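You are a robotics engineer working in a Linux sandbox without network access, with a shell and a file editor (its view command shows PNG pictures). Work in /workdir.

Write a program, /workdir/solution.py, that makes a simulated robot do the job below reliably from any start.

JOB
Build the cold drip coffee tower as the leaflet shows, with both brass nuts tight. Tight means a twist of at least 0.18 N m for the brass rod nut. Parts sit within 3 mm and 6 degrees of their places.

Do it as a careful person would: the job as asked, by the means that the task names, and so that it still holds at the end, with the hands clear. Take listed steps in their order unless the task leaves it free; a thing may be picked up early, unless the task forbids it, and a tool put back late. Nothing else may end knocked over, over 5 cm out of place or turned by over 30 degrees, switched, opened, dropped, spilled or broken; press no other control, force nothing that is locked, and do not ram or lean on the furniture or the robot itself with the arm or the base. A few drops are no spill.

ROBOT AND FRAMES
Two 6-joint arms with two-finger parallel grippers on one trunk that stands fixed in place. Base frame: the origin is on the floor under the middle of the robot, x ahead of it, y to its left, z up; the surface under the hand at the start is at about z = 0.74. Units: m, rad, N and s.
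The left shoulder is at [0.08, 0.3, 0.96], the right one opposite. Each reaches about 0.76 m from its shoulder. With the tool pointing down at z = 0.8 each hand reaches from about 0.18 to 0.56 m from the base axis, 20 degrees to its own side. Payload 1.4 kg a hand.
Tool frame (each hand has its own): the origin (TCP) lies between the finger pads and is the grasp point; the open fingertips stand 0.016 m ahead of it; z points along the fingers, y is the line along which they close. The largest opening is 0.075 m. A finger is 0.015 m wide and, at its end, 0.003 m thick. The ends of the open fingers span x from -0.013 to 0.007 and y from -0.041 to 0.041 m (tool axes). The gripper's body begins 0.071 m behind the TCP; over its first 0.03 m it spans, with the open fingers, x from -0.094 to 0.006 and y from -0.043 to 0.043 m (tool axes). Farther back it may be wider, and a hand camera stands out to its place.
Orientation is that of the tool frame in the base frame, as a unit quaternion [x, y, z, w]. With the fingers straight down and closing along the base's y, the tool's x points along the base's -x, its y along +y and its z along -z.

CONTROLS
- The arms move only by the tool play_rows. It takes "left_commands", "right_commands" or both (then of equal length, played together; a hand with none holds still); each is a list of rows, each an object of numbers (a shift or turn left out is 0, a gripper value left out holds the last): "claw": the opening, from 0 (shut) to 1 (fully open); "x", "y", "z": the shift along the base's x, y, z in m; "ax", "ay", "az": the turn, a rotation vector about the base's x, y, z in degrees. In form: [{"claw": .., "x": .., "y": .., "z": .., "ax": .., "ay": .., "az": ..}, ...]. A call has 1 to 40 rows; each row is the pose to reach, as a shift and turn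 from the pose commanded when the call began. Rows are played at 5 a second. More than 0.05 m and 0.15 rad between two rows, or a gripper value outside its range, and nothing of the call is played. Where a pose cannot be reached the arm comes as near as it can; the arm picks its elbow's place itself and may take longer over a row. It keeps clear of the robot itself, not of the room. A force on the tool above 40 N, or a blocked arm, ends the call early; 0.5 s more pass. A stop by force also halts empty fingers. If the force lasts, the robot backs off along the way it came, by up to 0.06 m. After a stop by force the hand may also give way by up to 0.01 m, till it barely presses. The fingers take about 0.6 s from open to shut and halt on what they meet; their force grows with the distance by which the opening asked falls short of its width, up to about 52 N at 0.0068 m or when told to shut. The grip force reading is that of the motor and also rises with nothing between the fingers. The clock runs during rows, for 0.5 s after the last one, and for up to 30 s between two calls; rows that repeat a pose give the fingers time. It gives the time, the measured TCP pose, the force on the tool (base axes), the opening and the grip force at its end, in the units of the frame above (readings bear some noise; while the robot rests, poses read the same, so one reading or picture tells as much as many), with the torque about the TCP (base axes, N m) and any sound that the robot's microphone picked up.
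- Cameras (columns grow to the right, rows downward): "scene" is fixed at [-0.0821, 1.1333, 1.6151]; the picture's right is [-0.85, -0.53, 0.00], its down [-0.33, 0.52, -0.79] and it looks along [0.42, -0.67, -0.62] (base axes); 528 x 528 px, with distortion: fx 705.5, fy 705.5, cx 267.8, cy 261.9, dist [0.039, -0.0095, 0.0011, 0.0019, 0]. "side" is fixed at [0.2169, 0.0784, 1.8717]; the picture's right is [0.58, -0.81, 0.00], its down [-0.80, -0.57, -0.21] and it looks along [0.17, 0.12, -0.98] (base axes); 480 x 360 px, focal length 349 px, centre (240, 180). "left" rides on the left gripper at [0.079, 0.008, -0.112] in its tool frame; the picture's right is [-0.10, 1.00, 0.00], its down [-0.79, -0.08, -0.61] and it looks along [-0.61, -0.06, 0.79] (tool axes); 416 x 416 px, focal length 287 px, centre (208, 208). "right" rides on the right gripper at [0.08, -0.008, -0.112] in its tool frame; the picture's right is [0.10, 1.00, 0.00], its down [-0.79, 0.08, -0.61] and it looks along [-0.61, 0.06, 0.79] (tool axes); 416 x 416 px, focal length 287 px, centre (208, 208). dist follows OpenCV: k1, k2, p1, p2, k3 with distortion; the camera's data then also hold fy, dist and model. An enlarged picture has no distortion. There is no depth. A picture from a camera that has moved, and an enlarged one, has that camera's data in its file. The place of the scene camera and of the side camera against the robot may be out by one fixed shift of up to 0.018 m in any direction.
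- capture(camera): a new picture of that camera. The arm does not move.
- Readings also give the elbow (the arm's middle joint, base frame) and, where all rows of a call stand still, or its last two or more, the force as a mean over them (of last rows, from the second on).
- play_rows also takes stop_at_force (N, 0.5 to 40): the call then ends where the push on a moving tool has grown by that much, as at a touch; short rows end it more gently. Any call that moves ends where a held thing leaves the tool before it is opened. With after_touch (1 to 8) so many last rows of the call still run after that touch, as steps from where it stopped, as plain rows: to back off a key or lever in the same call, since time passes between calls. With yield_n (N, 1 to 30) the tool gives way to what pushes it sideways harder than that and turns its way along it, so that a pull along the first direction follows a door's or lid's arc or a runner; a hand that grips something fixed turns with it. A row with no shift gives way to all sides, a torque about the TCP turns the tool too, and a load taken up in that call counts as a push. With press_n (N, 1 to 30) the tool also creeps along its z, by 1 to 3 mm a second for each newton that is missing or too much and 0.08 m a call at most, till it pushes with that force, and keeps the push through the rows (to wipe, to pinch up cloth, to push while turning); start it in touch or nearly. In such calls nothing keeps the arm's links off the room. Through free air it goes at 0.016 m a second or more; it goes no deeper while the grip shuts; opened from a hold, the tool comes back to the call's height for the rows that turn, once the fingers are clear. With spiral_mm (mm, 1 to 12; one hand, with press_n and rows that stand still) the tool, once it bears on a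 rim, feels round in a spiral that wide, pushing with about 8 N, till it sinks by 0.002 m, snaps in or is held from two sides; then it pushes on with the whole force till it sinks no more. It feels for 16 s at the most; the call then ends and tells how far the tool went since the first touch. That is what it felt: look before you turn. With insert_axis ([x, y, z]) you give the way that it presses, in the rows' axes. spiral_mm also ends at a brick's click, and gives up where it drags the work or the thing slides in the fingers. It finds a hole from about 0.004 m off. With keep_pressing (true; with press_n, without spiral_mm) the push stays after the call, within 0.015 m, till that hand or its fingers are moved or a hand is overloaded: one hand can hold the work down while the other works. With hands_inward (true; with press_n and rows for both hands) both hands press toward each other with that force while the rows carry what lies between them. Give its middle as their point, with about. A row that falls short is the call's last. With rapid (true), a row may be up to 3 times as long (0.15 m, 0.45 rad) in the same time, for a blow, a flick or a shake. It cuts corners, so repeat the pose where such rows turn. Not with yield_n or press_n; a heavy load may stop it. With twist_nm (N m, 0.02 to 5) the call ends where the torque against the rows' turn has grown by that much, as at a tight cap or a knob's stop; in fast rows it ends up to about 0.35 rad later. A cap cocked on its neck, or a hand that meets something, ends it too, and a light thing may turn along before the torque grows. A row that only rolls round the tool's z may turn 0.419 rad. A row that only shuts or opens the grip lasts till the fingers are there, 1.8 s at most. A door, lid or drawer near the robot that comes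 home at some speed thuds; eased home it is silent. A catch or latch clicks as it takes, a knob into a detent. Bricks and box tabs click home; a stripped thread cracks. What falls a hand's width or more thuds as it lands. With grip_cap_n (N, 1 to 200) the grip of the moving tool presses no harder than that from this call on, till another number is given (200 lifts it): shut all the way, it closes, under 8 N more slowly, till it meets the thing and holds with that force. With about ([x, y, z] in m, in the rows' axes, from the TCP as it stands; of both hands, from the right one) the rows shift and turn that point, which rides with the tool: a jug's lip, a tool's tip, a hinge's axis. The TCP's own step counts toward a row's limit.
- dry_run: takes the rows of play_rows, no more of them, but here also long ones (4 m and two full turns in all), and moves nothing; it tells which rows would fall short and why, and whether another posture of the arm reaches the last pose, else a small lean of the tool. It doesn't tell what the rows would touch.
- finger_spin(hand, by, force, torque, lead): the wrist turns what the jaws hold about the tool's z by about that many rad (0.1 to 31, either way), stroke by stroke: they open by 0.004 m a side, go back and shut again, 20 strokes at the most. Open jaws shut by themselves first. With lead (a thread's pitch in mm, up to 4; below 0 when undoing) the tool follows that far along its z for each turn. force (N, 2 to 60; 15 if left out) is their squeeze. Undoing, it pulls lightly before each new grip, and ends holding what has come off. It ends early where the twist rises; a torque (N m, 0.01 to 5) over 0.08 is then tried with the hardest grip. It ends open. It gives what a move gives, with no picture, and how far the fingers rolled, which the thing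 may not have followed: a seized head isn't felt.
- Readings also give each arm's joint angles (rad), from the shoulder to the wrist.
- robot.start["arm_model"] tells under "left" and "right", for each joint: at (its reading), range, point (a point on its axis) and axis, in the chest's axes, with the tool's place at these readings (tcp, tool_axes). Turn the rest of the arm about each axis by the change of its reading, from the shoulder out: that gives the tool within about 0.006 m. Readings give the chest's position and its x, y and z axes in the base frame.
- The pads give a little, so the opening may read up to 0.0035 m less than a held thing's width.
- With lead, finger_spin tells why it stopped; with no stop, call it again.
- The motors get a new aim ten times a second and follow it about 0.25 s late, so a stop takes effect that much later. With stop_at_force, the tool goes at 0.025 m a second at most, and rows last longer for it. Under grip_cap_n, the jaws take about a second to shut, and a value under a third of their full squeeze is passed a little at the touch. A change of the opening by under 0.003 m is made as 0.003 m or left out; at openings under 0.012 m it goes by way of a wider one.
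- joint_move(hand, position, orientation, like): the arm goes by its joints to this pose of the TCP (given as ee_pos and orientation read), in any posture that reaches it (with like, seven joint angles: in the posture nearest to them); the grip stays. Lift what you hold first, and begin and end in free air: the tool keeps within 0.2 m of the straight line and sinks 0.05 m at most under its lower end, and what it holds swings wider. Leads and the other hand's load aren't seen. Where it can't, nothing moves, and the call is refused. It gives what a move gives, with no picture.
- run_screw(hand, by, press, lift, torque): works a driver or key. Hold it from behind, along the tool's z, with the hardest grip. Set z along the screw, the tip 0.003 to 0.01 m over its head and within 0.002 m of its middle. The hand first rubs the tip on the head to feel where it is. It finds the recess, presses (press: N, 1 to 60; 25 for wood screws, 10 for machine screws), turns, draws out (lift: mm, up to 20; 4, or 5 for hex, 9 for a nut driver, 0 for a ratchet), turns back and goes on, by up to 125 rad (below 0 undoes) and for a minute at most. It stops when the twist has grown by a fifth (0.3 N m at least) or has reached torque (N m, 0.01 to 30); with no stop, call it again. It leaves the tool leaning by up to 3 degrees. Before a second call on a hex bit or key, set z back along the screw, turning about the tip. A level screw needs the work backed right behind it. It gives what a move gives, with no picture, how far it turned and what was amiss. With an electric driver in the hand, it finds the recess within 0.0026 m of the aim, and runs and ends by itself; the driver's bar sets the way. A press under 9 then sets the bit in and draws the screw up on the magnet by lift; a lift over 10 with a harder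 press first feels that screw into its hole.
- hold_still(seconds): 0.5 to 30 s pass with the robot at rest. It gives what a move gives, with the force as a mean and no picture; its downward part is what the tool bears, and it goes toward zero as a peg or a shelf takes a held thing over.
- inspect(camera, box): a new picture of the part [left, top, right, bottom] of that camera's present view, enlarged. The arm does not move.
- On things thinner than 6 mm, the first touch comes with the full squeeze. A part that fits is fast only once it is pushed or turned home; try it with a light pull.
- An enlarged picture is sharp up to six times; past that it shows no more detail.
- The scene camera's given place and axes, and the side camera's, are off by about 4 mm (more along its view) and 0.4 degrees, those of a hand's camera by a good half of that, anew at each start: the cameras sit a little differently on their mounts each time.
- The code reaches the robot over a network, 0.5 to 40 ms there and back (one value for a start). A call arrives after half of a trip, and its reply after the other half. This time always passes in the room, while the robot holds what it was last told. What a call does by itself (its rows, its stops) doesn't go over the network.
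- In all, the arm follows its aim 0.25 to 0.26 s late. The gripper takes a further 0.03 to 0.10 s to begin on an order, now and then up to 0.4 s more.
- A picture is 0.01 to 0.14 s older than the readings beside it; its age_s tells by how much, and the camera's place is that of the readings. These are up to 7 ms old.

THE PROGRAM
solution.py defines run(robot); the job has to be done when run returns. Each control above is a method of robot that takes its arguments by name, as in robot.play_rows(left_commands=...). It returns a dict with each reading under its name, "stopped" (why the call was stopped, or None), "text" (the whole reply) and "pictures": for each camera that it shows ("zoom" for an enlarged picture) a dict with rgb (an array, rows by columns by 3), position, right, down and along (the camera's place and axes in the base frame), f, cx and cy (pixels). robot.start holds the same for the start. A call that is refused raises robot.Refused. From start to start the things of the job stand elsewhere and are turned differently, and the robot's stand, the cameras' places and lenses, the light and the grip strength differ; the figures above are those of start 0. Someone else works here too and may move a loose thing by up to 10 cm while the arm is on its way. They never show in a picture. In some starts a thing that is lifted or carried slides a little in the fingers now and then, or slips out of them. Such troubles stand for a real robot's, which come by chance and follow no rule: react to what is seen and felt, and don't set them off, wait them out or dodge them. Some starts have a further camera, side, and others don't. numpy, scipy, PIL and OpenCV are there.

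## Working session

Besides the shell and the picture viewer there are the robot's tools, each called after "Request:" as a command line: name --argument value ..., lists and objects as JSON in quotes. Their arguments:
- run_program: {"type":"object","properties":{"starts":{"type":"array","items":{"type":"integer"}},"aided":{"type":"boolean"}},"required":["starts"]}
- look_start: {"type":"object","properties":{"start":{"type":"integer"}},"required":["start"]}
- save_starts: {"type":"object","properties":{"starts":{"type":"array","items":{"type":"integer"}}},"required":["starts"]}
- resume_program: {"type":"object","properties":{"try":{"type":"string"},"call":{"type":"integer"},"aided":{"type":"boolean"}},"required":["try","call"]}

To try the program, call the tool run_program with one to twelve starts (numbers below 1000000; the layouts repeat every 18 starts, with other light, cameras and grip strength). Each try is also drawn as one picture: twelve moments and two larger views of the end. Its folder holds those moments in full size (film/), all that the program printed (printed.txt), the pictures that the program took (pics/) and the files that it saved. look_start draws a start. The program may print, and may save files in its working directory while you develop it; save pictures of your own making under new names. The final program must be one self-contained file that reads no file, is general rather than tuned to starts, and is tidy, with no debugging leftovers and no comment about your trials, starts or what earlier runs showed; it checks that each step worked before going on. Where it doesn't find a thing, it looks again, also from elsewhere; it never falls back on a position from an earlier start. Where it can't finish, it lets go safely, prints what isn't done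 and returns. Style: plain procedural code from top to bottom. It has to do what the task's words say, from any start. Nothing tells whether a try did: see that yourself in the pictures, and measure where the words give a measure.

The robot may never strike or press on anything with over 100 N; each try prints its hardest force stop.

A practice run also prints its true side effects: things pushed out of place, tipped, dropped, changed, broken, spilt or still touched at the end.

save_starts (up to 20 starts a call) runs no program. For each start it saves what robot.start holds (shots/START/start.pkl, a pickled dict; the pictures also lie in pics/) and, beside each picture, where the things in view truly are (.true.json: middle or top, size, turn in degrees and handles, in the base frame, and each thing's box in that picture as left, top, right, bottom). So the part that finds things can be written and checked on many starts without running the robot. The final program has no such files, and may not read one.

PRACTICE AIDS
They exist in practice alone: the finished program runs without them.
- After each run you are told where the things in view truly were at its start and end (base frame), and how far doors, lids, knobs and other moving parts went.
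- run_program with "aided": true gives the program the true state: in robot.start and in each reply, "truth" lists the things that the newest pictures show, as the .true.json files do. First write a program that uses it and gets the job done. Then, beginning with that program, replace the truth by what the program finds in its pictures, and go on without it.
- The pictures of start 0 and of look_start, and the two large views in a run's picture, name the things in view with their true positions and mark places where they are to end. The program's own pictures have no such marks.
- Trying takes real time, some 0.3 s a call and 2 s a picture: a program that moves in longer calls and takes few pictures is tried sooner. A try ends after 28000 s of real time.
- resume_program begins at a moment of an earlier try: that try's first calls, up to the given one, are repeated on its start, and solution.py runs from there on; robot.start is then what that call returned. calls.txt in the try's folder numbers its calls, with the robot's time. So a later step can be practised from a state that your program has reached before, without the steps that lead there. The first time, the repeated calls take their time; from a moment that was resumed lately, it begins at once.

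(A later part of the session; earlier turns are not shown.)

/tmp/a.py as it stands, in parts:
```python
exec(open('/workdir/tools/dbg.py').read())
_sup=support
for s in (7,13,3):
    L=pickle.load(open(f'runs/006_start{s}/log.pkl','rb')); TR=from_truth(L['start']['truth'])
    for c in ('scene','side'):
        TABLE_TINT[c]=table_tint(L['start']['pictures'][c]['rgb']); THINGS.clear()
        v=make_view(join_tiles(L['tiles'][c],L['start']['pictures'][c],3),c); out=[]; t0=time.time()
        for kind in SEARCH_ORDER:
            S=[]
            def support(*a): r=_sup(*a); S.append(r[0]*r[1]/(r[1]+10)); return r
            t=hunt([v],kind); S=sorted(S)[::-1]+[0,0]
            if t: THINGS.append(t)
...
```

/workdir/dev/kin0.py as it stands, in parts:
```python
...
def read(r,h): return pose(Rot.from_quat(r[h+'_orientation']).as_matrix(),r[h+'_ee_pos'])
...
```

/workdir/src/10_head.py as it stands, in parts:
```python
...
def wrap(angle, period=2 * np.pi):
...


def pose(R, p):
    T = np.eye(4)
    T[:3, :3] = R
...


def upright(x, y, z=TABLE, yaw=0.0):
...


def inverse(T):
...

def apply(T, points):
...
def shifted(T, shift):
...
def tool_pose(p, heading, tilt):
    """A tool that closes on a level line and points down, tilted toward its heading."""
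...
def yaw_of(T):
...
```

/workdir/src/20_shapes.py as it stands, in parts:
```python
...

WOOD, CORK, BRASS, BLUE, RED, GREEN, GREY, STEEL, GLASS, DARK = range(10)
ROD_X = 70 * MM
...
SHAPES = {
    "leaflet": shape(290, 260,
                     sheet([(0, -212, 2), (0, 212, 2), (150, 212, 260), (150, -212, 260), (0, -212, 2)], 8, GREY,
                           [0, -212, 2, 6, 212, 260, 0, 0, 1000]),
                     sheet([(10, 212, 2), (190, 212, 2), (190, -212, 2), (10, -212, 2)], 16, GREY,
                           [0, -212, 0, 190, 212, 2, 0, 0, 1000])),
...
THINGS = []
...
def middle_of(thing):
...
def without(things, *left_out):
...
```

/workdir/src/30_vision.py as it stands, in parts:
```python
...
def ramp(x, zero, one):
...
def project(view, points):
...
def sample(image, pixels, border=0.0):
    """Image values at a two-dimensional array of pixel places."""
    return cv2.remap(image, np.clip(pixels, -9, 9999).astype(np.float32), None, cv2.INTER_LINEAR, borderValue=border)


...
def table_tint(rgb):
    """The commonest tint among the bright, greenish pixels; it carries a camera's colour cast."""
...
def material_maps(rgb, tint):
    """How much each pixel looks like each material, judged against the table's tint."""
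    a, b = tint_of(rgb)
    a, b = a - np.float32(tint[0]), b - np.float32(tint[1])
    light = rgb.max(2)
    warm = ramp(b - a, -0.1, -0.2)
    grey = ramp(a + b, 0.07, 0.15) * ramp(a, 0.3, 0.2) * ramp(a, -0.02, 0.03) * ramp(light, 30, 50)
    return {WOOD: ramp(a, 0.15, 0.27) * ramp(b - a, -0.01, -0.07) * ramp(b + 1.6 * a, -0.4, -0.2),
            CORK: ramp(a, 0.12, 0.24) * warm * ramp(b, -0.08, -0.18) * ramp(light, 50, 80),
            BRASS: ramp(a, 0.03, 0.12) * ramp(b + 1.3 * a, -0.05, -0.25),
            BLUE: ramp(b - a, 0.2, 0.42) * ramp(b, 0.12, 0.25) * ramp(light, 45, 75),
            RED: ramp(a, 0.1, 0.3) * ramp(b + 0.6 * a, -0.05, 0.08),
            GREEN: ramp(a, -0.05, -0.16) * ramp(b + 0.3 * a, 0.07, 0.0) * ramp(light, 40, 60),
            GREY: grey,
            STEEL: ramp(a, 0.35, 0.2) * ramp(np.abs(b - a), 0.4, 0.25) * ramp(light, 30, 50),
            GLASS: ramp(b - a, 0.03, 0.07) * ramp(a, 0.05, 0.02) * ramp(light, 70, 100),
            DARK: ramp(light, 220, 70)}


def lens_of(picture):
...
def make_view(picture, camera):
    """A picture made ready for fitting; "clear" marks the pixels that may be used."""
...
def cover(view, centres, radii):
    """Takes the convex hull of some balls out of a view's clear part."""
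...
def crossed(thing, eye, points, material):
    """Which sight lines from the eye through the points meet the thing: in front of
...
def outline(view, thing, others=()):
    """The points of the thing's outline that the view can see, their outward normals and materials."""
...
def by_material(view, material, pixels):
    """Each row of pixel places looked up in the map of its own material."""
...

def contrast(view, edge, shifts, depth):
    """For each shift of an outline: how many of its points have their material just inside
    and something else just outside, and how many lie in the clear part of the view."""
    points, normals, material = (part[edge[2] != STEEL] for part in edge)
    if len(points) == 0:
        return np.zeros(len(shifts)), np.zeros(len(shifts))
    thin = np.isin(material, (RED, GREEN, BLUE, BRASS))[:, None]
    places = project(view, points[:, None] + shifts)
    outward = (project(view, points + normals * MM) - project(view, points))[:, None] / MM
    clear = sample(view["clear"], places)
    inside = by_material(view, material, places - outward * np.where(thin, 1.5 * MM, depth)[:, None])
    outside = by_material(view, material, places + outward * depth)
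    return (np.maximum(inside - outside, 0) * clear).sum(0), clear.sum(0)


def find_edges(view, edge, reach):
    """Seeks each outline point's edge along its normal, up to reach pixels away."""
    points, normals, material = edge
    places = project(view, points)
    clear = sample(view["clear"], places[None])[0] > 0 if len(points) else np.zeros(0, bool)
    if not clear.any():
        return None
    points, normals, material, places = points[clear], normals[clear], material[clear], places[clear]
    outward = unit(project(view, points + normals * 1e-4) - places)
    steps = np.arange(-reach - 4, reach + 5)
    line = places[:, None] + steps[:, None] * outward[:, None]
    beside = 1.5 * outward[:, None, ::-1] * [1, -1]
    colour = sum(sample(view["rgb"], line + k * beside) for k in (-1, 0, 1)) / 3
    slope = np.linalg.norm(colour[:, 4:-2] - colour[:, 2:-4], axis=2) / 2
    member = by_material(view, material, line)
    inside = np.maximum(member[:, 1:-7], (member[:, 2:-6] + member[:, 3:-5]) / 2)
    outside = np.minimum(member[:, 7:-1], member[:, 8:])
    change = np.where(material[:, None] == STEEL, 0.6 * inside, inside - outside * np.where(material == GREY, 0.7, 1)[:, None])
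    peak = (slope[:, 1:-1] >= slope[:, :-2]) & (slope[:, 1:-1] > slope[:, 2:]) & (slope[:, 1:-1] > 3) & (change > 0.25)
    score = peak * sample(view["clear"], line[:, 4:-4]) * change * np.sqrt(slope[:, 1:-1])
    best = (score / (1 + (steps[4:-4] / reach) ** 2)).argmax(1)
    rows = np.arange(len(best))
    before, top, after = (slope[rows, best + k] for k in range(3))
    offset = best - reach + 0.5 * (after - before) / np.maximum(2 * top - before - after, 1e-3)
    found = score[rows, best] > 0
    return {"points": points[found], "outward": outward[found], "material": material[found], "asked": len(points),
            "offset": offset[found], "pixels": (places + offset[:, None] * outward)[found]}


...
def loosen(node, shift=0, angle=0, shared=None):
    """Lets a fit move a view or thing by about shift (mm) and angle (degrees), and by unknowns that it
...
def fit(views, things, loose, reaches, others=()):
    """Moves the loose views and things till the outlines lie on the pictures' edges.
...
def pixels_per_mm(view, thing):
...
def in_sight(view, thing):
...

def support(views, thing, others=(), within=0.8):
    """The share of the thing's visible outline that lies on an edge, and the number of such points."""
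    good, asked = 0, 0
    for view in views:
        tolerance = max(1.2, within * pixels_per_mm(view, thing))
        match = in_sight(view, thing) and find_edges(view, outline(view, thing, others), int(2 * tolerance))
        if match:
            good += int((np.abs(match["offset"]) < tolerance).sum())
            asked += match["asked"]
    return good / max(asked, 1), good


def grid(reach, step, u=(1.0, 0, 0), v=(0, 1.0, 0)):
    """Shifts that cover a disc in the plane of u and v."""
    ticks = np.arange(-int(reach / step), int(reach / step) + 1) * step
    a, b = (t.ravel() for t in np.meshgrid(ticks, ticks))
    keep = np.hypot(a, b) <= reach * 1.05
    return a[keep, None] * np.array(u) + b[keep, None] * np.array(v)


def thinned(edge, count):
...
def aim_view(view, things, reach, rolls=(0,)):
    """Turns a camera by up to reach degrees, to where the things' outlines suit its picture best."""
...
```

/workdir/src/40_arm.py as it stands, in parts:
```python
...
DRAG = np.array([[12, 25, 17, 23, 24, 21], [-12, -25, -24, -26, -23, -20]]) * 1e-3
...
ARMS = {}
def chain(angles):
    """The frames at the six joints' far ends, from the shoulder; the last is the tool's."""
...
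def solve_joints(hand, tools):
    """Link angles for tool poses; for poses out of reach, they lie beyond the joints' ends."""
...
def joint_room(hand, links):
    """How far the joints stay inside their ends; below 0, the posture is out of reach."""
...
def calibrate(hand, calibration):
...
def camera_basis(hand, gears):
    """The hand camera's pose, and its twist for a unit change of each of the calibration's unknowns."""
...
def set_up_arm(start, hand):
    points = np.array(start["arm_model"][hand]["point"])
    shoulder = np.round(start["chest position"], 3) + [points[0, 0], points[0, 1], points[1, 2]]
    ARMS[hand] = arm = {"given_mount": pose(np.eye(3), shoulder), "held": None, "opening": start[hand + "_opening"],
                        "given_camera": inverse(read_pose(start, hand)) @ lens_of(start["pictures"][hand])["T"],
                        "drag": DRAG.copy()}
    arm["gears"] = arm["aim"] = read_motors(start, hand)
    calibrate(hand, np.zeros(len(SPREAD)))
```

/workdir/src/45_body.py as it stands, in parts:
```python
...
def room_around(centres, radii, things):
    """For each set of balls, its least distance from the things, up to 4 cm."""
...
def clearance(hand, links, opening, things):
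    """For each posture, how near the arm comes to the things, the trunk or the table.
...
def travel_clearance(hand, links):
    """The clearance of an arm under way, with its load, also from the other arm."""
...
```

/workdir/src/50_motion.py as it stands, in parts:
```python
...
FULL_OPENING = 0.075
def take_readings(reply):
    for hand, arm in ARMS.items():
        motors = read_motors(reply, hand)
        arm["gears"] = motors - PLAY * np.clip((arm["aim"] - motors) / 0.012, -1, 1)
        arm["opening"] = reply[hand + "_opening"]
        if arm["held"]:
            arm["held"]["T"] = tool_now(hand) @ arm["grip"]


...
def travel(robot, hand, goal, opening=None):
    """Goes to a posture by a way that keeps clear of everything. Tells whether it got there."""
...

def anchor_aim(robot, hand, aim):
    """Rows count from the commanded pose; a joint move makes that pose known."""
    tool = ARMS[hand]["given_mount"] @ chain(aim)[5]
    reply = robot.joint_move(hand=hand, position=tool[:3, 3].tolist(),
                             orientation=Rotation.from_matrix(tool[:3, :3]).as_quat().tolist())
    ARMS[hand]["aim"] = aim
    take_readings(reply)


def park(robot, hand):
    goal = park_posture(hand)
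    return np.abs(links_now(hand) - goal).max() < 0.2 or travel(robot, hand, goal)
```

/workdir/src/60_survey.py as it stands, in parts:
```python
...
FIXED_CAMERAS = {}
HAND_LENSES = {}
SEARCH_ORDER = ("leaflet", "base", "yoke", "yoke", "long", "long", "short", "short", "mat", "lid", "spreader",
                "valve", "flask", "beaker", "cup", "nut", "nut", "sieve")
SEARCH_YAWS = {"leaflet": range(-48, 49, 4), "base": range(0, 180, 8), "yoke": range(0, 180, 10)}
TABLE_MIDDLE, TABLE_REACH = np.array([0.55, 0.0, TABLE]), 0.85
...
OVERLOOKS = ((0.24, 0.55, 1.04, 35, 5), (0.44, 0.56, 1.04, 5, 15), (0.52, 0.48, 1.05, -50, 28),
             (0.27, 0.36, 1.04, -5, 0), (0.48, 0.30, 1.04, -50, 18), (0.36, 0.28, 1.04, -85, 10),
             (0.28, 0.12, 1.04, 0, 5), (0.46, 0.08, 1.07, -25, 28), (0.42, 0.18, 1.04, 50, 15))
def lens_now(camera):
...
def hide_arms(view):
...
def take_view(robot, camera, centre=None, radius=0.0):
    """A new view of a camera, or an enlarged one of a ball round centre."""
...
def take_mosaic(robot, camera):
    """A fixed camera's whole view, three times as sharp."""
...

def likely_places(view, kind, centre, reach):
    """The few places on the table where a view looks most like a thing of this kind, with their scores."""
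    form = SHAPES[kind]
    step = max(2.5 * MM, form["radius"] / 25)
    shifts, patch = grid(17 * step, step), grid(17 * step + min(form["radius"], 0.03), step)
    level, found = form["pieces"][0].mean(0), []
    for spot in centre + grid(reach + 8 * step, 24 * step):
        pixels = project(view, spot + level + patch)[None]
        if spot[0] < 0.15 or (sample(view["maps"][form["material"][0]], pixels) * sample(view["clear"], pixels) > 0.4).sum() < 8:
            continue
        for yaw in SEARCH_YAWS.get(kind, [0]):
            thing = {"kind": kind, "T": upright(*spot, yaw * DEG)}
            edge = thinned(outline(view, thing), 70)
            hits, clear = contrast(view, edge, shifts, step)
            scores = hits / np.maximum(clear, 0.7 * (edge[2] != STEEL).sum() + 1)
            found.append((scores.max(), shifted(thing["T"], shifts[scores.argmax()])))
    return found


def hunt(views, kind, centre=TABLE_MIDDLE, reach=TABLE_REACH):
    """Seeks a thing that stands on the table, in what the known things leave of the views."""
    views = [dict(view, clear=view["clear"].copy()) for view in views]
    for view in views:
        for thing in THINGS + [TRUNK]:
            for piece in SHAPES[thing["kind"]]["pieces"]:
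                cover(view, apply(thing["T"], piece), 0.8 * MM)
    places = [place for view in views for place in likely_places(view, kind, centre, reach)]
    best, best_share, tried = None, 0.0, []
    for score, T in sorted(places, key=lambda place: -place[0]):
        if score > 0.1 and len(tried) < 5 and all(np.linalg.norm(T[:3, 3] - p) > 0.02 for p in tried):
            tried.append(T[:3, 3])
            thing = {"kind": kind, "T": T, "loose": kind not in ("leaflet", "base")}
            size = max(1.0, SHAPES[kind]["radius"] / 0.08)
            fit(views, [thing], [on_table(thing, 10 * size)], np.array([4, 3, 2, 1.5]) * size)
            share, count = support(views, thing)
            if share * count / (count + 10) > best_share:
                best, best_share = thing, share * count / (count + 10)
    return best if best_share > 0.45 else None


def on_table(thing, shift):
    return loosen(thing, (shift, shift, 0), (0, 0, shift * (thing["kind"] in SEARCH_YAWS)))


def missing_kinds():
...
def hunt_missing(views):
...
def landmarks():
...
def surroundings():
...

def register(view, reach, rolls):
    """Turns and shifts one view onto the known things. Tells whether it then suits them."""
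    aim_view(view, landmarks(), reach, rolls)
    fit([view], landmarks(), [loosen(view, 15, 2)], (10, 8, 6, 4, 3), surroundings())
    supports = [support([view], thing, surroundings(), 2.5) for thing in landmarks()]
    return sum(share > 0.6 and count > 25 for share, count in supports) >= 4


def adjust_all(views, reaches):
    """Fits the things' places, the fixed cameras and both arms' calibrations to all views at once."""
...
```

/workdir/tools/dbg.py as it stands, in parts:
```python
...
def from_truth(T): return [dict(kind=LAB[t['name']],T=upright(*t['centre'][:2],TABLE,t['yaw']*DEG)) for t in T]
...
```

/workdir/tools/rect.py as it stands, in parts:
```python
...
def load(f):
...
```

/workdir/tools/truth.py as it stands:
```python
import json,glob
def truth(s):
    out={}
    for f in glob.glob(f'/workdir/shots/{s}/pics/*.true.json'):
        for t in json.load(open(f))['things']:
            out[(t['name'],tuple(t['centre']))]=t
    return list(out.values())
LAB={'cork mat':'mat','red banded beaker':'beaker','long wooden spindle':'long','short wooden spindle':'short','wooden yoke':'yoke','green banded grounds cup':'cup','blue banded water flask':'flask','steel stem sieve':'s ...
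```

View /tmp/m.png

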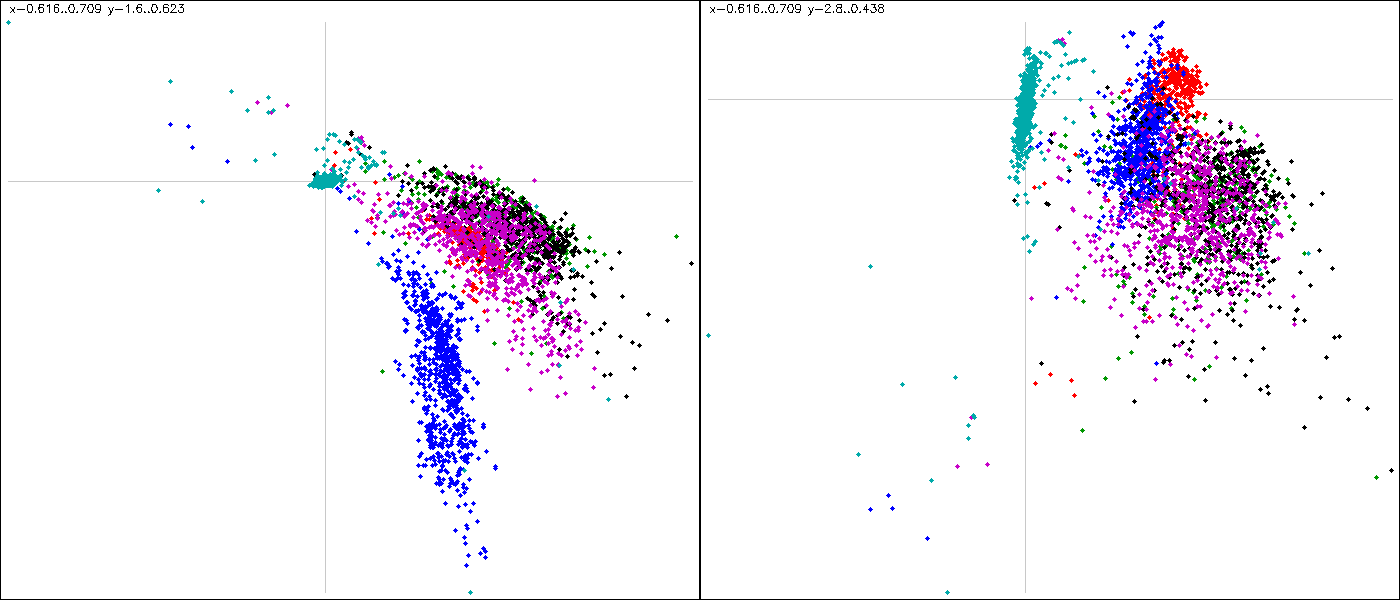

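```bash
cd /workdir; python3 - <<'E'
f='/workdir/src/20_shapes.py'; s=open(f).read()
s=s.replace("GLASS, DARK = range(10)","GLASS, DARK, TABLETOP = range(11)")
open(f,'w').write(s)
f='/workdir/src/30_vision.py'; s=open(f).read()
s=s.replace("DARK: ramp(light, 220, 70)}","DARK: ramp(light, 220, 70),\n            TABLETOP: ramp(np.hypot(a, b), 0.08, 0.05)}")
a=s.index('def contrast'); b=s.index('def find_edges')
s=s[:a]+'''def contrast(view, edge, shifts, depth):
    """For each shift of an outline, the share of its points that have their material
    just inside and something else just outside."""
    points, normals, material = thinned([part[edge[2] != STEEL] for part in edge], 60)
    if len(points) == 0:
        return np.zeros(len(shifts))
    R, eye = view["T"][:3, :3], view["T"][:3, 3]
    lens = R @ np.array([[view["f"], 0, 0], [0, view["f"], 0], [*view["centre"], 1]])
    inward = np.where(np.isin(material, (RED, GREEN, BLUE, BRASS)), 1.5 * MM, depth)[:, None]
    sides = []
    for offset in (-inward, depth):
        u, v, w = (np.add.outer(a, b, dtype=np.float32)
                   for a, b in zip(((points + offset * normals - eye) @ lens).T, (shifts @ lens).T))
        sides.append(cv2.merge([u / w.clip(0.01), v / w.clip(0.01)]))
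    clear = sample(view["clear"], sides[0])
    change = np.maximum(by_material(view, material, sides[0]) - by_material(view, material, sides[1]), 0)
    return (change * clear).sum(0) / np.maximum(clear.sum(0), 0.8 * len(points))


'''+s[b:]
s=s.replace("np.clip(pixels, -9, 9999).astype(np.float32)","np.asarray(pixels.clip(-9, 9999), np.float32)")
a=s.index('def support'); b=s.index('def grid')
s=s[:a]+'''def support(views, thing, others=(), within=0.8):
    """The share of a thing's visible outline that lies within so many mm of an edge,
    and how much of it is visible, in whole outlines."""
    good, asked, visible = 0, 0, 0.0
    for view in views:
        tolerance = max(1.2, within * pixels_per_mm(view, thing))
        match = in_sight(view, thing) and find_edges(view, outline(view, thing, others), int(2 * tolerance))
        if match:
            good += (np.abs(match["offset"]) < tolerance).sum()
            asked += match["asked"]
            visible += match["asked"] / len(outline(view, thing)[0])
    return good / max(asked, 1), visible


'''+s[b:]
open(f,'w').write(s)
f='/workdir/src/60_survey.py'; s=open(f).read()
s=s.replace('"mat", "lid", "spreader"','"lid", "mat", "spreader"')
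a=s.index('def likely_places'); b=s.index('def on_table')
s=s[:a]+'''def likely_places(view, kind, centre, reach):
    """Patch by patch of the table, where a view looks most like a thing of this kind, and how much."""
    form = SHAPES[kind]
    step = max(2.5 * MM, form["radius"] / 22)
    shifts, patch = grid(17 * step, step), grid(15 * step + min(form["radius"], 0.03), step)
    shifts = shifts[np.abs(shifts).max(1) < 12.5 * step]
    found = []
    for spot in centre + grid(reach + 8 * step, 24 * step):
        pixels = project(view, spot + form["pieces"][0].mean(0) + patch)[None]
        clear = sample(view["clear"], pixels)
        own, table = ((sample(view["maps"][m], pixels) * clear > 0.4).sum() for m in (form["material"][0], TABLETOP))
        if own > 5 and table > 0.15 * len(patch):
            for yaw in SEARCH_YAWS.get(kind, [0]):
                thing = {"kind": kind, "T": upright(*spot, yaw * DEG)}
                scores = contrast(view, outline(view, thing), shifts, step)
                found.append((scores.max(), shifted(thing["T"], shifts[scores.argmax()])))
    return found


def least_support(thing):
    return 0.6 if SHAPES[thing["kind"]]["material"][0] in (WOOD, CORK) else 0.36


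def hunt(views, kind, centre=TABLE_MIDDLE, reach=TABLE_REACH):
    """Seeks a thing that stands on the table, in what the known things leave of the views."""
    views = [dict(view, clear=view["clear"].copy()) for view in views]
    for view in views:
        for thing in surroundings():
            for piece in SHAPES[thing["kind"]]["pieces"]:
                cover(view, apply(thing["T"], piece[::3]), 0.8 * MM)
    places = [place for view in views for place in likely_places(view, kind, centre, reach)]
    best, best_share, tried = None, 0.0, []
    for score, T in sorted(places, key=lambda place: -place[0])[:60]:
        thing = {"kind": kind, "T": T, "loose": kind not in ("leaflet", "base")}
        if score < 0.1 or len(tried) > 4 or any(np.linalg.norm(T[:3, 3] - p) < 0.02 for p in tried) \\
                or room_around(apply(T, SHAPES[kind]["points"]), 0.0, THINGS) < -4 * MM:
            continue
        tried.append(T[:3, 3])
        size = max(1.0, SHAPES[kind]["radius"] / 0.07)
        fit(views, [thing], [on_table(thing, 10 * size)], np.array([4, 3, 2, 1.5]) * size)
        share, visible = support(views, thing, within=1.2 * size)
        if share * min(1, visible / 0.7) > max(best_share, least_support(thing)):
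            best, best_share = thing, share * min(1, visible / 0.7)
    return best


'''+s[b:]
s=s.replace("share > 0.6 and count > 25 for share, count in supports","share > 0.6 and visible > 0.5 for share, visible in supports")
open(f,'w').write(s)
E
sed -i 's|r=_sup(\*a); S.append(r\[0\]\*r\[1\]/(r\[1\]+10))|r=_sup(*a,**k); S.append(r[0]*min(1,r[1]/.7))|; s/def support(\*a)/def support(*a,**k)/' /tmp/a.py; OMP_NUM_THREADS=1 python3 -m cProfile -s tottime /tmp/a.py | head -30 | cut -c1-520
```

```text
7 scene 18s leaf 97/89 e999, base 77/43 e999, yoke 100/94 e15, yoke 94/25 e16, long 100/100 e17, long 100/60 e18, shor 100/98 e21, shor 98/22 e16, lid 86/65 e14, mat 69/27 e14, spre 66/45 e18, valv 80/12 e19, flas 76/10 e13, beak 78/14 e17, cup 76/0 e12, nut 96/82 e15, nut 82/20 e14, siev 88/31 e17 [(array([0.71, 0.09]), 3), (array([0.5 , 0.12]), 90)]
7 side 20s leaf 100/100 e999, base 83/39 e999, yoke 99/99 e10, yoke 99/20 e10, long 100/100 e10, long 100/61 e10, shor 99/98 e10, shor 98/42 e11, lid 92/51 e10, mat 99/13 e11, spre 86/67 e10, valv 80/31 e10, flas 0/0 e-1, beak 50/23 e10, cup 0/0 e-1, nut 100/80 e11, nut 80/24 e9, siev 97/30 e10 [(array([0.73, 0.07]), 2), (array([0.51, 0.12]), 90)]
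13 scene 21s leaf 100/100 e999, base 77/66 e999, yoke 87/82 e38, yoke 82/21 e21, long 98/83 e17, long 83/57 e35, shor 100/100 e22, shor 100/27 e34, lid 94/70 e41, mat 68/26 e33, spre 64/36 e26, valv 94/15 e23, flas 69/17 e40, beak 80/17 e26, cup 72/17 e36, nut 76/57 e36, nut 57/33 e31, siev 85/35 e27 [(array([0.68, 0.12]), -2), (array([0.49, 0.04]), 90)]
13 side 20s leaf 99/97 e999, base 79/38 e999, yoke 96/96 e7, yoke 96/16 e10, long 100/100 e5, long 100/51 e9, shor 100/97 e7, shor 97/45 e5, lid 80/48 e5, mat 99/19 e7, spre 96/47 e12, valv 85/17 e11, flas 48/0 e5, beak 50/22 e9, cup 45/0 e6, nut 100/86 e7, nut 86/0 e8, siev 95/30 e6 [(array([0.68, 0.09]), -2), (array([0.5, 0. ]), 89)]
3 scene 20s leaf 99/99 e999, base 82/27 e999, yoke 97/89 e15, yoke 89/21 e11, long 100/99 e12, long 99/55 e11, shor 99/89 e15, shor 89/22 e12, lid 81/55 e9, mat 90/13 e11, spre 83/44 e16, valv 90/15 e13, flas 60/8 e13, beak 67/18 e13, cup 63/0 e13, nut 87/68 e13, nut 68/35 e9, siev 81/23 e11 [(array([0.7 , 0.13]), 6), (array([0.49, 0.11]), 90)]
3 side 14s leaf 100/100 e999, base 95/47 e999, yoke 94/91 e8, yoke 91/23 e6, long 100/99 e7, long 99/57 e4, shor 100/97 e5, shor 97/36 e9, lid 75/53 e8, mat 96/27 e7, spre 96/35 e4, valv 72/20 e4, flas 0/0 e-1, beak 46/0 e5, cup 54/0 e9, nut 100/100 e7, nut 100/28 e9, siev 79/37 e6 [(array([0.71, 0.14]), 6), (array([0.51, 0.12]), 90)]
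         12120050 function calls (11922626 primitive calls) in 121.299 seconds

   Ordered by: internal time

   ncalls  tottime  percall  cumtime  percall filename:lineno(function)
   284853   26.547    0.000   26.547    0.000 {remap}
   528550   13.318    0.000   13.318    0.000 {method 'reduce' of 'numpy.ufunc' objects}
   129924    8.750    0.000    8.750    0.000 {method 'outer' of 'numpy.ufunc' objects}
    24438    6.497    0.000   30.664    0.001 30_vision.py:130(outline)
    24438    6.495    0.000   18.986    0.001 30_vision.py:107(crossed)
   396289    6.181    0.000    6.181    0.000 _methods.py:98(_clip)
    21654    5.732    0.000   53.352    0.002 30_vision.py:152(contrast)
    81107    4.666    0.000    4.666    0.000 30_vision.py:10(project)
        6    4.283    0.714    5.650    0.942 30_vision.py:87(join_tiles)
    45628    4.061    0.000   22.715    0.000 30_vision.py:144(by_material)
    97512    3.792    0.000    3.792    0.000 30_vision.py:125(<genexpr>)
      108    2.179    0.020  100.320    0.929 60_survey.py:56(likely_places)
    43308    1.333    0.000    1.333    0.000 {merge}
   115320    1.216    0.000    1.242    0.000 10_head.py:49(apply)
      108    1.198    0.011    1.198    0.011 {warpAffine}
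    21654    1.066    0.000    2.301    0.000 _arraysetops_impl.py:908(_in1d)
   192780    0.917    0.000    6.225    0.000 60_survey.py:66(<genexpr>)
     2493    0.874    0.000    0.874    0.000 {convexHull}
    27271    0.848    0.000    0.848    0.000 {Rodrigues}
```

```bash
cd /workdir; cat >> src/60_survey.py <<'E'
def vantage(hand, target, azimuth, elevation):
    """A free posture in which the hand's camera looks at the target, as nearly as may be from these angles."""
    angles = RANDOM.uniform([-2.4, 0.3], [2.4, 1.3], (800, 2))
    sight = np.array([-np.sin(20 * DEG), 0, np.cos(20 * DEG)])
    tools = np.array([tool_pose(target, a, 70 * DEG - e)
                      @ pose(np.eye(3), -ARMS[hand]["camera"][:3, 3] - sight * RANDOM.uniform(0.22, 0.36))
                      for a, e in angles])
    links = solve_joints(hand, tools)
    good = joint_room(hand, links) > 0.1
    for thing in without(surroundings(), *landmarks()):
        good &= ~crossed(thing, target, (tools @ ARMS[hand]["camera"])[:, :3, 3], np.full(len(tools), -1))
    good[good] = travel_clearance(hand, links[good]) > 0.035
    if not good.any():
        return None
    return links[good][np.linalg.norm(wrap(angles[good] - [azimuth, elevation]), axis=1).argmin()]


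def look_at(robot, hand, target, azimuth, elevation):
    goal = vantage(hand, target, azimuth, elevation)
    return goal is not None and travel(robot, hand, goal, None if ARMS[hand]["held"] else FULL_OPENING)


def bearing(hand, point):
    return np.arctan2(*(point - ARMS[hand]["mount"][:3, 3])[1::-1])


def sweep(robot, hand):
    """Views of the hand's half of the table; they also show where its fingertips are."""
    shots = []
    for x, y, z, heading, tilt in OVERLOOKS:
        tool = tool_pose([x, y * SIDE[hand], z], heading * DEG * SIDE[hand], tilt * DEG)
        if travel(robot, hand, solve_joints(hand, tool), FULL_OPENING):
            shots.append((robot.capture(camera=hand)["pictures"][hand], ARMS[hand]["gears"]))
    park(robot, hand)
    TABLE_TINT[hand] = table_tint(np.hstack([picture["rgb"] for picture, _ in shots]))
    arm, tips = ARMS[hand], {"kind": "fingertips", "T": np.eye(4)}
    views = [dict(make_view(picture, hand), gears=gears, T=arm["given_camera"]) for picture, gears in shots]
    fit(views, [tips], [loosen(tips, 3)], (6, 6, 4, 3, 2, 1.5))
    arm["given_camera"] = inverse(tips["T"]) @ arm["given_camera"]
    calibrate(hand, arm["calibration"])
    return [dict(hide_arms(dict(view, T=lens_now(hand)["T"])), T=camera_basis(hand, view["gears"])[0]) for view in views]


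def take_stock(views):
    """Drops the things that the views don't bear out, and seeks the missing ones."""
    for thing in landmarks():
        if support(views, thing, surroundings(), 1.2)[0] < least_support(thing):
            THINGS[:] = without(THINGS, thing)
    hunt_missing(views)


def survey(robot):
    """Finds all things and calibrates the arms and cameras on them. Tells whether nothing is missing."""
    for camera, picture in robot.start["pictures"].items():
        if camera in HANDS:
            HAND_LENSES[camera] = lens_of(picture)
            set_up_arm(robot.start, camera)
        else:
            FIXED_CAMERAS[camera], TABLE_TINT[camera] = lens_of(picture), table_tint(picture["rgb"])
    for hand in HANDS:
        anchor_aim(robot, hand)
        park(robot, hand)
    views = [take_mosaic(robot, camera) for camera in sorted(FIXED_CAMERAS)] + sweep(robot, "left") + sweep(robot, "right")
    for first in views[:len(FIXED_CAMERAS)]:
        THINGS.clear()
        hunt_missing([first])
        if len(THINGS) > len(SEARCH_ORDER) / 2:
            break
    placed = [view for view in views if view is first or register(view)]
    adjust_all(placed, (4, 3, 2))
    for view in without(views, *placed):
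        if view["camera"] in HANDS:
            view["T"] = camera_basis(view["camera"], view["gears"])[0]
        elif not register(view):
            views = without(views, view)
    adjust_all(views, (3, 2))
    take_stock(views)
    for attempt in range(3):
        for hand in HANDS:
            outermost = max(landmarks(), key=lambda thing: thing["T"][:2, 3] @ [1, SIDE[hand]])
            targets = [middle_of(thing) for thing in [outermost] + [t for t in THINGS if t["kind"] == "base"] * 2]
            if attempt:
                targets = [np.array([x, y * SIDE[hand], TABLE]) for x in (0.35, 0.65) for y in (0.1, 0.35, 0.6)]
            for target, aside in zip(targets, (0.0, -0.8, 0.8) * 2):
                if look_at(robot, hand, target, bearing(hand, target) + aside * (-1) ** attempt, 0.4 + 0.3 * attempt):
                    views.append(take_view(robot, hand))
                    fit(views[-1:], landmarks(), [loosen(views[-1], 3, 0.5)], (8, 5, 3), surroundings())
            park(robot, hand)
        adjust_all(views, (2, 1.5, 1.5))
        take_stock(views)
        if not missing_kinds():
            break
    known = {view["camera"]: dict(FIXED_CAMERAS[view["camera"]], T=view["T"]) for view in views if "gears" not in view}
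    FIXED_CAMERAS.clear()
    FIXED_CAMERAS.update(known)
    for leaflet in without(THINGS, *landmarks()):
        fit(views, [leaflet], [on_table(leaflet, 40)], (40, 25, 12, 6), surroundings())
    return not missing_kinds()


E
python3 - <<'E'
f='/workdir/src/60_survey.py'; s=open(f).read()
s=s.replace("def register(view, reach, rolls):","def register(view):").replace("    aim_view(view, landmarks(), reach, rolls)\n","    aim_view(view, landmarks(), *((10, (-6, -3, 0, 3, 6)) if view[\"camera\"] in HANDS else (4, (0,))))\n")
open(f,'w').write(s)
f='/workdir/src/50_motion.py'; s=open(f).read()
a=s.index('def anchor_aim'); b=s.index('def park(')
s=s[:a]+'''def anchor_aim(robot, hand):
    """Rows count from the commanded pose; a joint move on the spot makes that pose known."""
    arm = ARMS[hand]
    tool = arm["given_mount"] @ chain(arm["aim"])[5]
    take_readings(robot.joint_move(hand=hand, position=tool[:3, 3].tolist(), like=arm["reading"],
                                   orientation=Rotation.from_matrix(tool[:3, :3]).as_quat().tolist()))


'''+s[b:]
s=s.replace('''        arm["opening"] = reply[hand + "_opening"]
''','''        arm["opening"], arm["reading"] = reply[hand + "_opening"], list(reply[hand + "_joint angles"])
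''')
open(f,'w').write(s)
f='/workdir/src/40_arm.py'; s=open(f).read()
s=s.replace('''"drag": DRAG.copy()}''','''"drag": DRAG.copy(), "reading": list(start[hand + "_joint angles"])}''')
open(f,'w').write(s)
E
cat > src/70_grasp.py <<'E'
# ---------------------------------------------------------------- choosing grasps

# For each kind: how high over its foot the fingertips end and how wide it is there (mm), and the squeeze (N).
GRIPS = {"mat": (2.5, 58, 20), "beaker": (35, 56, 25), "long": (76, 26, 30), "short": (50, 26, 30),
         "yoke": (2, 68, 35), "cup": (30, 54, 25), "sieve": (32, 12, 25), "spreader": (5, 56, 25),
         "nut": (3, 26, 25), "flask": (50, 56, 25), "valve": (88, 12, 30), "lid": (5.5, 58, 25)}
PAD = np.array([1, 0, 11]) * MM
TILTS = np.arange(-20, 86, 7) * DEG
HEADINGS = np.arange(0, 360, 6) * DEG


def grasps(kind):
    """Tool poses in a part's own frame, by tilt and heading."""
    heights = (GRIPS[kind][0] + 5 * (np.cos(TILTS) + np.abs(np.sin(TILTS)))) * MM
    return np.array([[tool_pose(UP * height, heading, tilt) @ pose(np.eye(3), -PAD) for heading in HEADINGS]
                     for height, tilt in zip(heights, TILTS)])


def wide_opening(kind):
    return min(FULL_OPENING, (GRIPS[kind][1] + 20) * MM)


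def narrow_opening(kind):
    return min(FULL_OPENING, (GRIPS[kind][1] + 10) * MM)


def strain(hand, tools, lift, opening, things):
    """How awkward it is to bring the tool to each pose from lift above it; infinite where it can't be done."""
    links = solve_joints(hand, np.array([shifted(tools, UP * z) for z in np.r_[0, np.linspace(0.012, lift, 3)]]))
    room = joint_room(hand, links).min(0)
    free = np.where(room > 0.03, 0.04, 0.0)
    for level in links:
        free[free > MM] = np.minimum(free[free > MM], clearance(hand, level[free > MM], opening, things))
    cost = 0.1 / room.clip(0.03) + 4 * MM / free.clip(MM) + links[0, ..., 4] ** 2 + 0.15 * links[0, ..., 5] ** 2
    return np.where(free > MM, cost, np.inf)


def strain_at(hand, part, T, lift, opening):
    things = without(THINGS, part) + [dict(part, T=T)]
    return strain(hand, T @ grasps(part["kind"]), lift, opening, things) + 0.5 * (TILTS[:, None] - 0.3) ** 2


def best_grasp(kind, taking, leaving):
    """The cost and index of the best grasp for both ends of a move. Only the yoke's heading carries over."""
    if kind == "yoke":
        total = taking + np.minimum(leaving, np.roll(leaving, len(HEADINGS) // 2, 1))
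    else:
        total = taking + leaving.min(1, keepdims=True)
    return total.min(), np.unravel_index(total.argmin(), total.shape)


E
cat > /tmp/lay.py <<'E'
exec(open('/workdir/tools/dbg.py').read())
from truth import truth
OUT={}
for s in range(18):
    S=pickle.load(open(f'shots/{s}/start.pkl','rb')); TR=from_truth(truth(s)); V=[]
    for h in HANDS: set_up_arm(S,h)
    for c in ('scene','side'):
        TABLE_TINT[c]=table_tint(S['pictures'][c]['rgb']); v=hide_arms(make_view(S['pictures'][c],c)); THINGS[:]=TR; register(v); V.append(v)
    for k in ('leaflet','base'):
        t=hunt(V,k,np.array([.7 if k=='leaflet' else .48,.08,.74]),.2); THINGS.append(t)
    OUT[s]=list(THINGS); print(s,len(TR),[((t['T'][:2,3]*1e3).round(),round(yaw_of(t['T'])/DEG)) for t in THINGS[-2:]],S['chest position'],flush=True)
pickle.dump(OUT,open('/workdir/dev/layouts.pkl','wb'))
E
OMP_NUM_THREADS=1 python3 /tmp/lay.py
```

```text
0 16 [(array([686., 237.]), -2), (array([459., 160.]), 86)] [-0.0001, 0.0001, 0.96]
1 16 [(array([ 654., -140.]), 7), (array([ 505., -140.]), 90)] [0.0, 0.0001, 0.9599]
2 16 [(array([727., 166.]), -2), (array([505., 108.]), 90)] [-0.0001, 0.0001, 0.96]
3 16 [(array([705., 133.]), 6), (array([505., 110.]), 90)] [0.0001, -0.0001, 0.96]
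4 16 [(array([675.,  33.]), 1), (array([455.,  60.]), 90)] [0.0, 0.0001, 0.96]
5 16 [(array([614., 216.]), 5), (array([406., 208.]), 90)] [0.0, -0.0001, 0.96]
6 16 [(array([660., 147.]), 3), (array([455.,  59.]), 90)] [0.0, 0.0, 0.9599]
7 16 [(array([728.,  59.]), 2), (array([505., 109.]), 90)] [-0.0002, -0.0, 0.9602]
8 16 [(array([652., 126.]), -3), (array([455.,  59.]), 90)] [0.0003, 0.0001, 0.9601]
9 16 [(array([586., -83.]), 1), (array([457., -40.]), 89)] [-0.0, 0.0001, 0.96]
10 16 [(array([940.,  42.]), -46), (array([441.,  71.]), 89)] [0.0001, -0.0, 0.9599]
11 16 [(array([666.,  36.]), -2), (array([455., -90.]), 89)] [0.0001, -0.0002, 0.9602]
12 16 [(array([662., -64.]), -1), (array([455., -41.]), 90)] [0.0001, 0.0, 0.96]
13 16 [(array([689.,  89.]), -2), (array([507.,  11.]), 87)] [-0.0001, 0.0, 0.9601]
14 16 [(array([660., -69.]), 6), (array([438., -24.]), 89)] [0.0002, 0.0001, 0.9601]
15 16 [(array([794., -66.]), -5), (array([605.,   9.]), 90)] [0.0001, 0.0001, 0.9598]
16 16 [(array([ 624., -113.]), 5), (array([455., -91.]), 90)] [-0.0001, -0.0, 0.9602]
17 16 [(array([711., -76.]), -5), (array([ 455., -138.]), 90)] [-0.0001, 0.0, 0.9599]
```

```bash
cd /workdir; cat > src/80_steps.py <<'E'
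# ---------------------------------------------------------------- the tower

# The leaflet's steps: the kind of part, its place along the base, and three heights of its foot (mm):
# when seated, where it has to find its way into a fit, and where it clears what is already there.
STEPS = (("mat", 0, 18, 22, 22), ("beaker", 0, 27, 27, 27), ("long", 1, 18, 200, 200), ("long", -1, 18, 200, 200),
         ("yoke", 0, 106, 200, 200), ("cup", 0, 101, 116, 116), ("sieve", 0, 104, 120, 157),
         ("spreader", 0, 152, 157, 157), ("short", 1, 116, 200, 200), ("short", -1, 116, 200, 200),
         ("yoke", 0, 178, 200, 200), ("nut", 1, 188, 200, 200), ("nut", -1, 188, 200, 200),
         ("flask", 0, 173, 188, 204), ("valve", 0, 176, 192, 259), ("lid", 0, 254, 280, 280))
E
cat > tools/plantest.py <<'E'
exec(open('/workdir/tools/dbg.py').read())
OUT=pickle.load(open('/workdir/dev/layouts.pkl','rb')); OUT[10][-2]['T']=upright(.62,.07,TABLE,.09)
for s in map(int,sys.argv[1:]):
    S=pickle.load(open(f'shots/{s}/start.pkl','rb'))
    for h in HANDS: set_up_arm(S,h); c=np.zeros(21); c[[8,10,14]]=-.004,-.017,-.005; calibrate(h,c/SPREAD)
    THINGS[:]=OUT[s]; base=THINGS[-1]; left=THINGS[:-2]; out=[]; t0=time.time()
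    for kind,side,seat,gate,over in STEPS:
        part=[t for t in left if t['kind']==kind][0]; left=without(left,part); goal=base['T']@upright(side*ROD_X,0,seat*MM)
        A={h:strain_at(h,part,part['T'],.05,wide_opening(kind)) for h in HANDS}; B={h:strain_at(h,part,goal,(over-seat+20)*MM,narrow_opening(kind)) for h in HANDS}
        c,(i,j),h=min(best_grasp(kind,A[h],B[h])+(h,) for h in HANDS)
        rg=lambda X:'/'.join(h[0]+'%.0f..%.0f'%tuple(TILTS[np.isfinite(X[h]).any(1)][[0,-1]]/DEG) for h in HANDS if np.isfinite(X[h]).any())
        out.append('%s %s%.0f(%.1f)'%(kind[:3],h[0],TILTS[i]/DEG,c) if np.isfinite(c) else '*%s[%s > %s]'%(kind.upper(),rg(A),rg(B)))
        part['T']=goal
    print(s,'%.0fs'%(time.time()-t0),' '.join(out),flush=True)
E
export OMP_NUM_THREADS=1; python3 tools/plantest.py 0 1 2 4 5 > /tmp/o1 & python3 tools/plantest.py 7 9 13 15 17 >/tmp/o2; wait; cat /tmp/o1 /tmp/o2
```

```text
0 31s *MAT[l-20..50 > ] bea r43(2.0) lon l43(1.8) lon l43(1.7) yok l22(2.8) cup l15(1.7) sie l22(1.7) spr r43(2.4) sho l36(1.6) sho r43(1.7) yok l22(2.8) nut l22(1.8) nut r36(1.7) fla l29(1.6) val l43(1.8) lid l29(1.9)
1 21s *MAT[l-20..50/r-20..50 > ] bea r29(1.5) lon l50(1.8) lon r78(3.6) *YOKE[l-20..50/r29..43 > r22..36] cup r29(1.5) sie r22(1.5) spr r36(1.6) sho l43(1.8) sho r36(1.6) yok r22(2.8) nut l50(2.9) nut r29(1.7) fla l57(2.0) val r43(1.7) lid r43(1.7)
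2 19s *MAT[l-20..50/r-20..50 > ] bea l15(1.6) lon l36(2.3) lon r50(1.7) yok l22(3.5) cup l22(1.6) sie l22(1.6) spr r50(1.9) sho l29(1.6) sho r43(1.7) yok l36(3.0) nut l36(1.8) nut l29(1.8) fla l50(1.9) val r64(2.2) lid l36(1.8)
4 21s *MAT[l-20..50 > ] bea r29(1.6) lon l43(1.6) lon r43(1.8) yok l29(2.8) cup l15(1.7) sie l22(1.6) spr r29(1.7) sho l36(1.5) sho r36(1.6) yok r36(2.7) nut l29(1.8) nut r29(1.7) fla l57(2.1) val r50(1.9) lid l36(1.8)
5 25s *MAT[l-20..50 > ] bea l8(1.7) lon l43(1.8) lon l43(1.7) yok l15(3.2) cup l22(1.5) sie l22(1.8) spr l29(1.6) sho l22(1.6) sho r43(1.7) yok l22(2.8) nut l15(2.0) nut r43(1.8) fla l36(1.6) val l50(1.8) lid l29(1.7)
7 28s *MAT[l-20..50/r-20..50 > ] bea r36(1.8) lon l43(1.7) lon l43(1.7) yok l29(2.9) cup l22(1.7) *SIEVE[l43..64/r29..64 > l15..36] spr r43(1.8) sho l36(1.6) sho r43(1.7) yok l29(3.0) nut l29(1.8) nut l36(1.8) fla l29(1.8) val r64(2.2) lid l36(1.8)
9 28s *MAT[l-20..50/r-20..50 > ] bea r29(1.5) lon l43(1.8) lon r43(1.6) yok l29(2.9) cup r22(1.5) sie r22(1.5) spr l36(1.5) sho l36(1.6) sho r29(1.6) yok r22(3.0) nut l36(1.8) nut r43(2.4) fla l36(1.7) val l50(1.9) *LID[ > l36..85/r29..85]
13 18s *MAT[l-20..50/r-20..50 > ] bea r22(1.7) lon l43(1.6) lon r57(2.0) yok l29(3.2) cup l29(1.6) sie r36(2.6) spr r29(1.6) sho l36(1.6) sho r36(1.6) yok r36(3.0) nut r43(1.9) nut r29(1.8) fla l36(1.7) val l71(2.4) lid l43(1.7)
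15 17s *MAT[ > ] bea r43(1.8) lon l57(1.9) lon r50(1.9) *YOKE[l-20..50 > ] cup l43(1.8) *SIEVE[l36..64/r-20..64 > ] spr r50(1.9) sho l50(1.8) sho r50(1.9) yok r50(3.1) nut l50(2.1) nut r50(3.0) fla r57(2.0) val r64(2.4) *LID[l-20..50 > l57..85/r57..85]
17 20s *MAT[l-20..50/r-20..50 > ] bea r15(1.5) lon r43(1.6) lon r43(1.7) yok r22(2.8) cup l36(1.9) sie r22(1.6) spr r22(1.5) sho l71(3.6) sho r29(1.5) yok r36(3.0) nut r29(1.9) nut r22(1.8) fla l50(1.9) val r43(2.0) lid l50(2.0)
```

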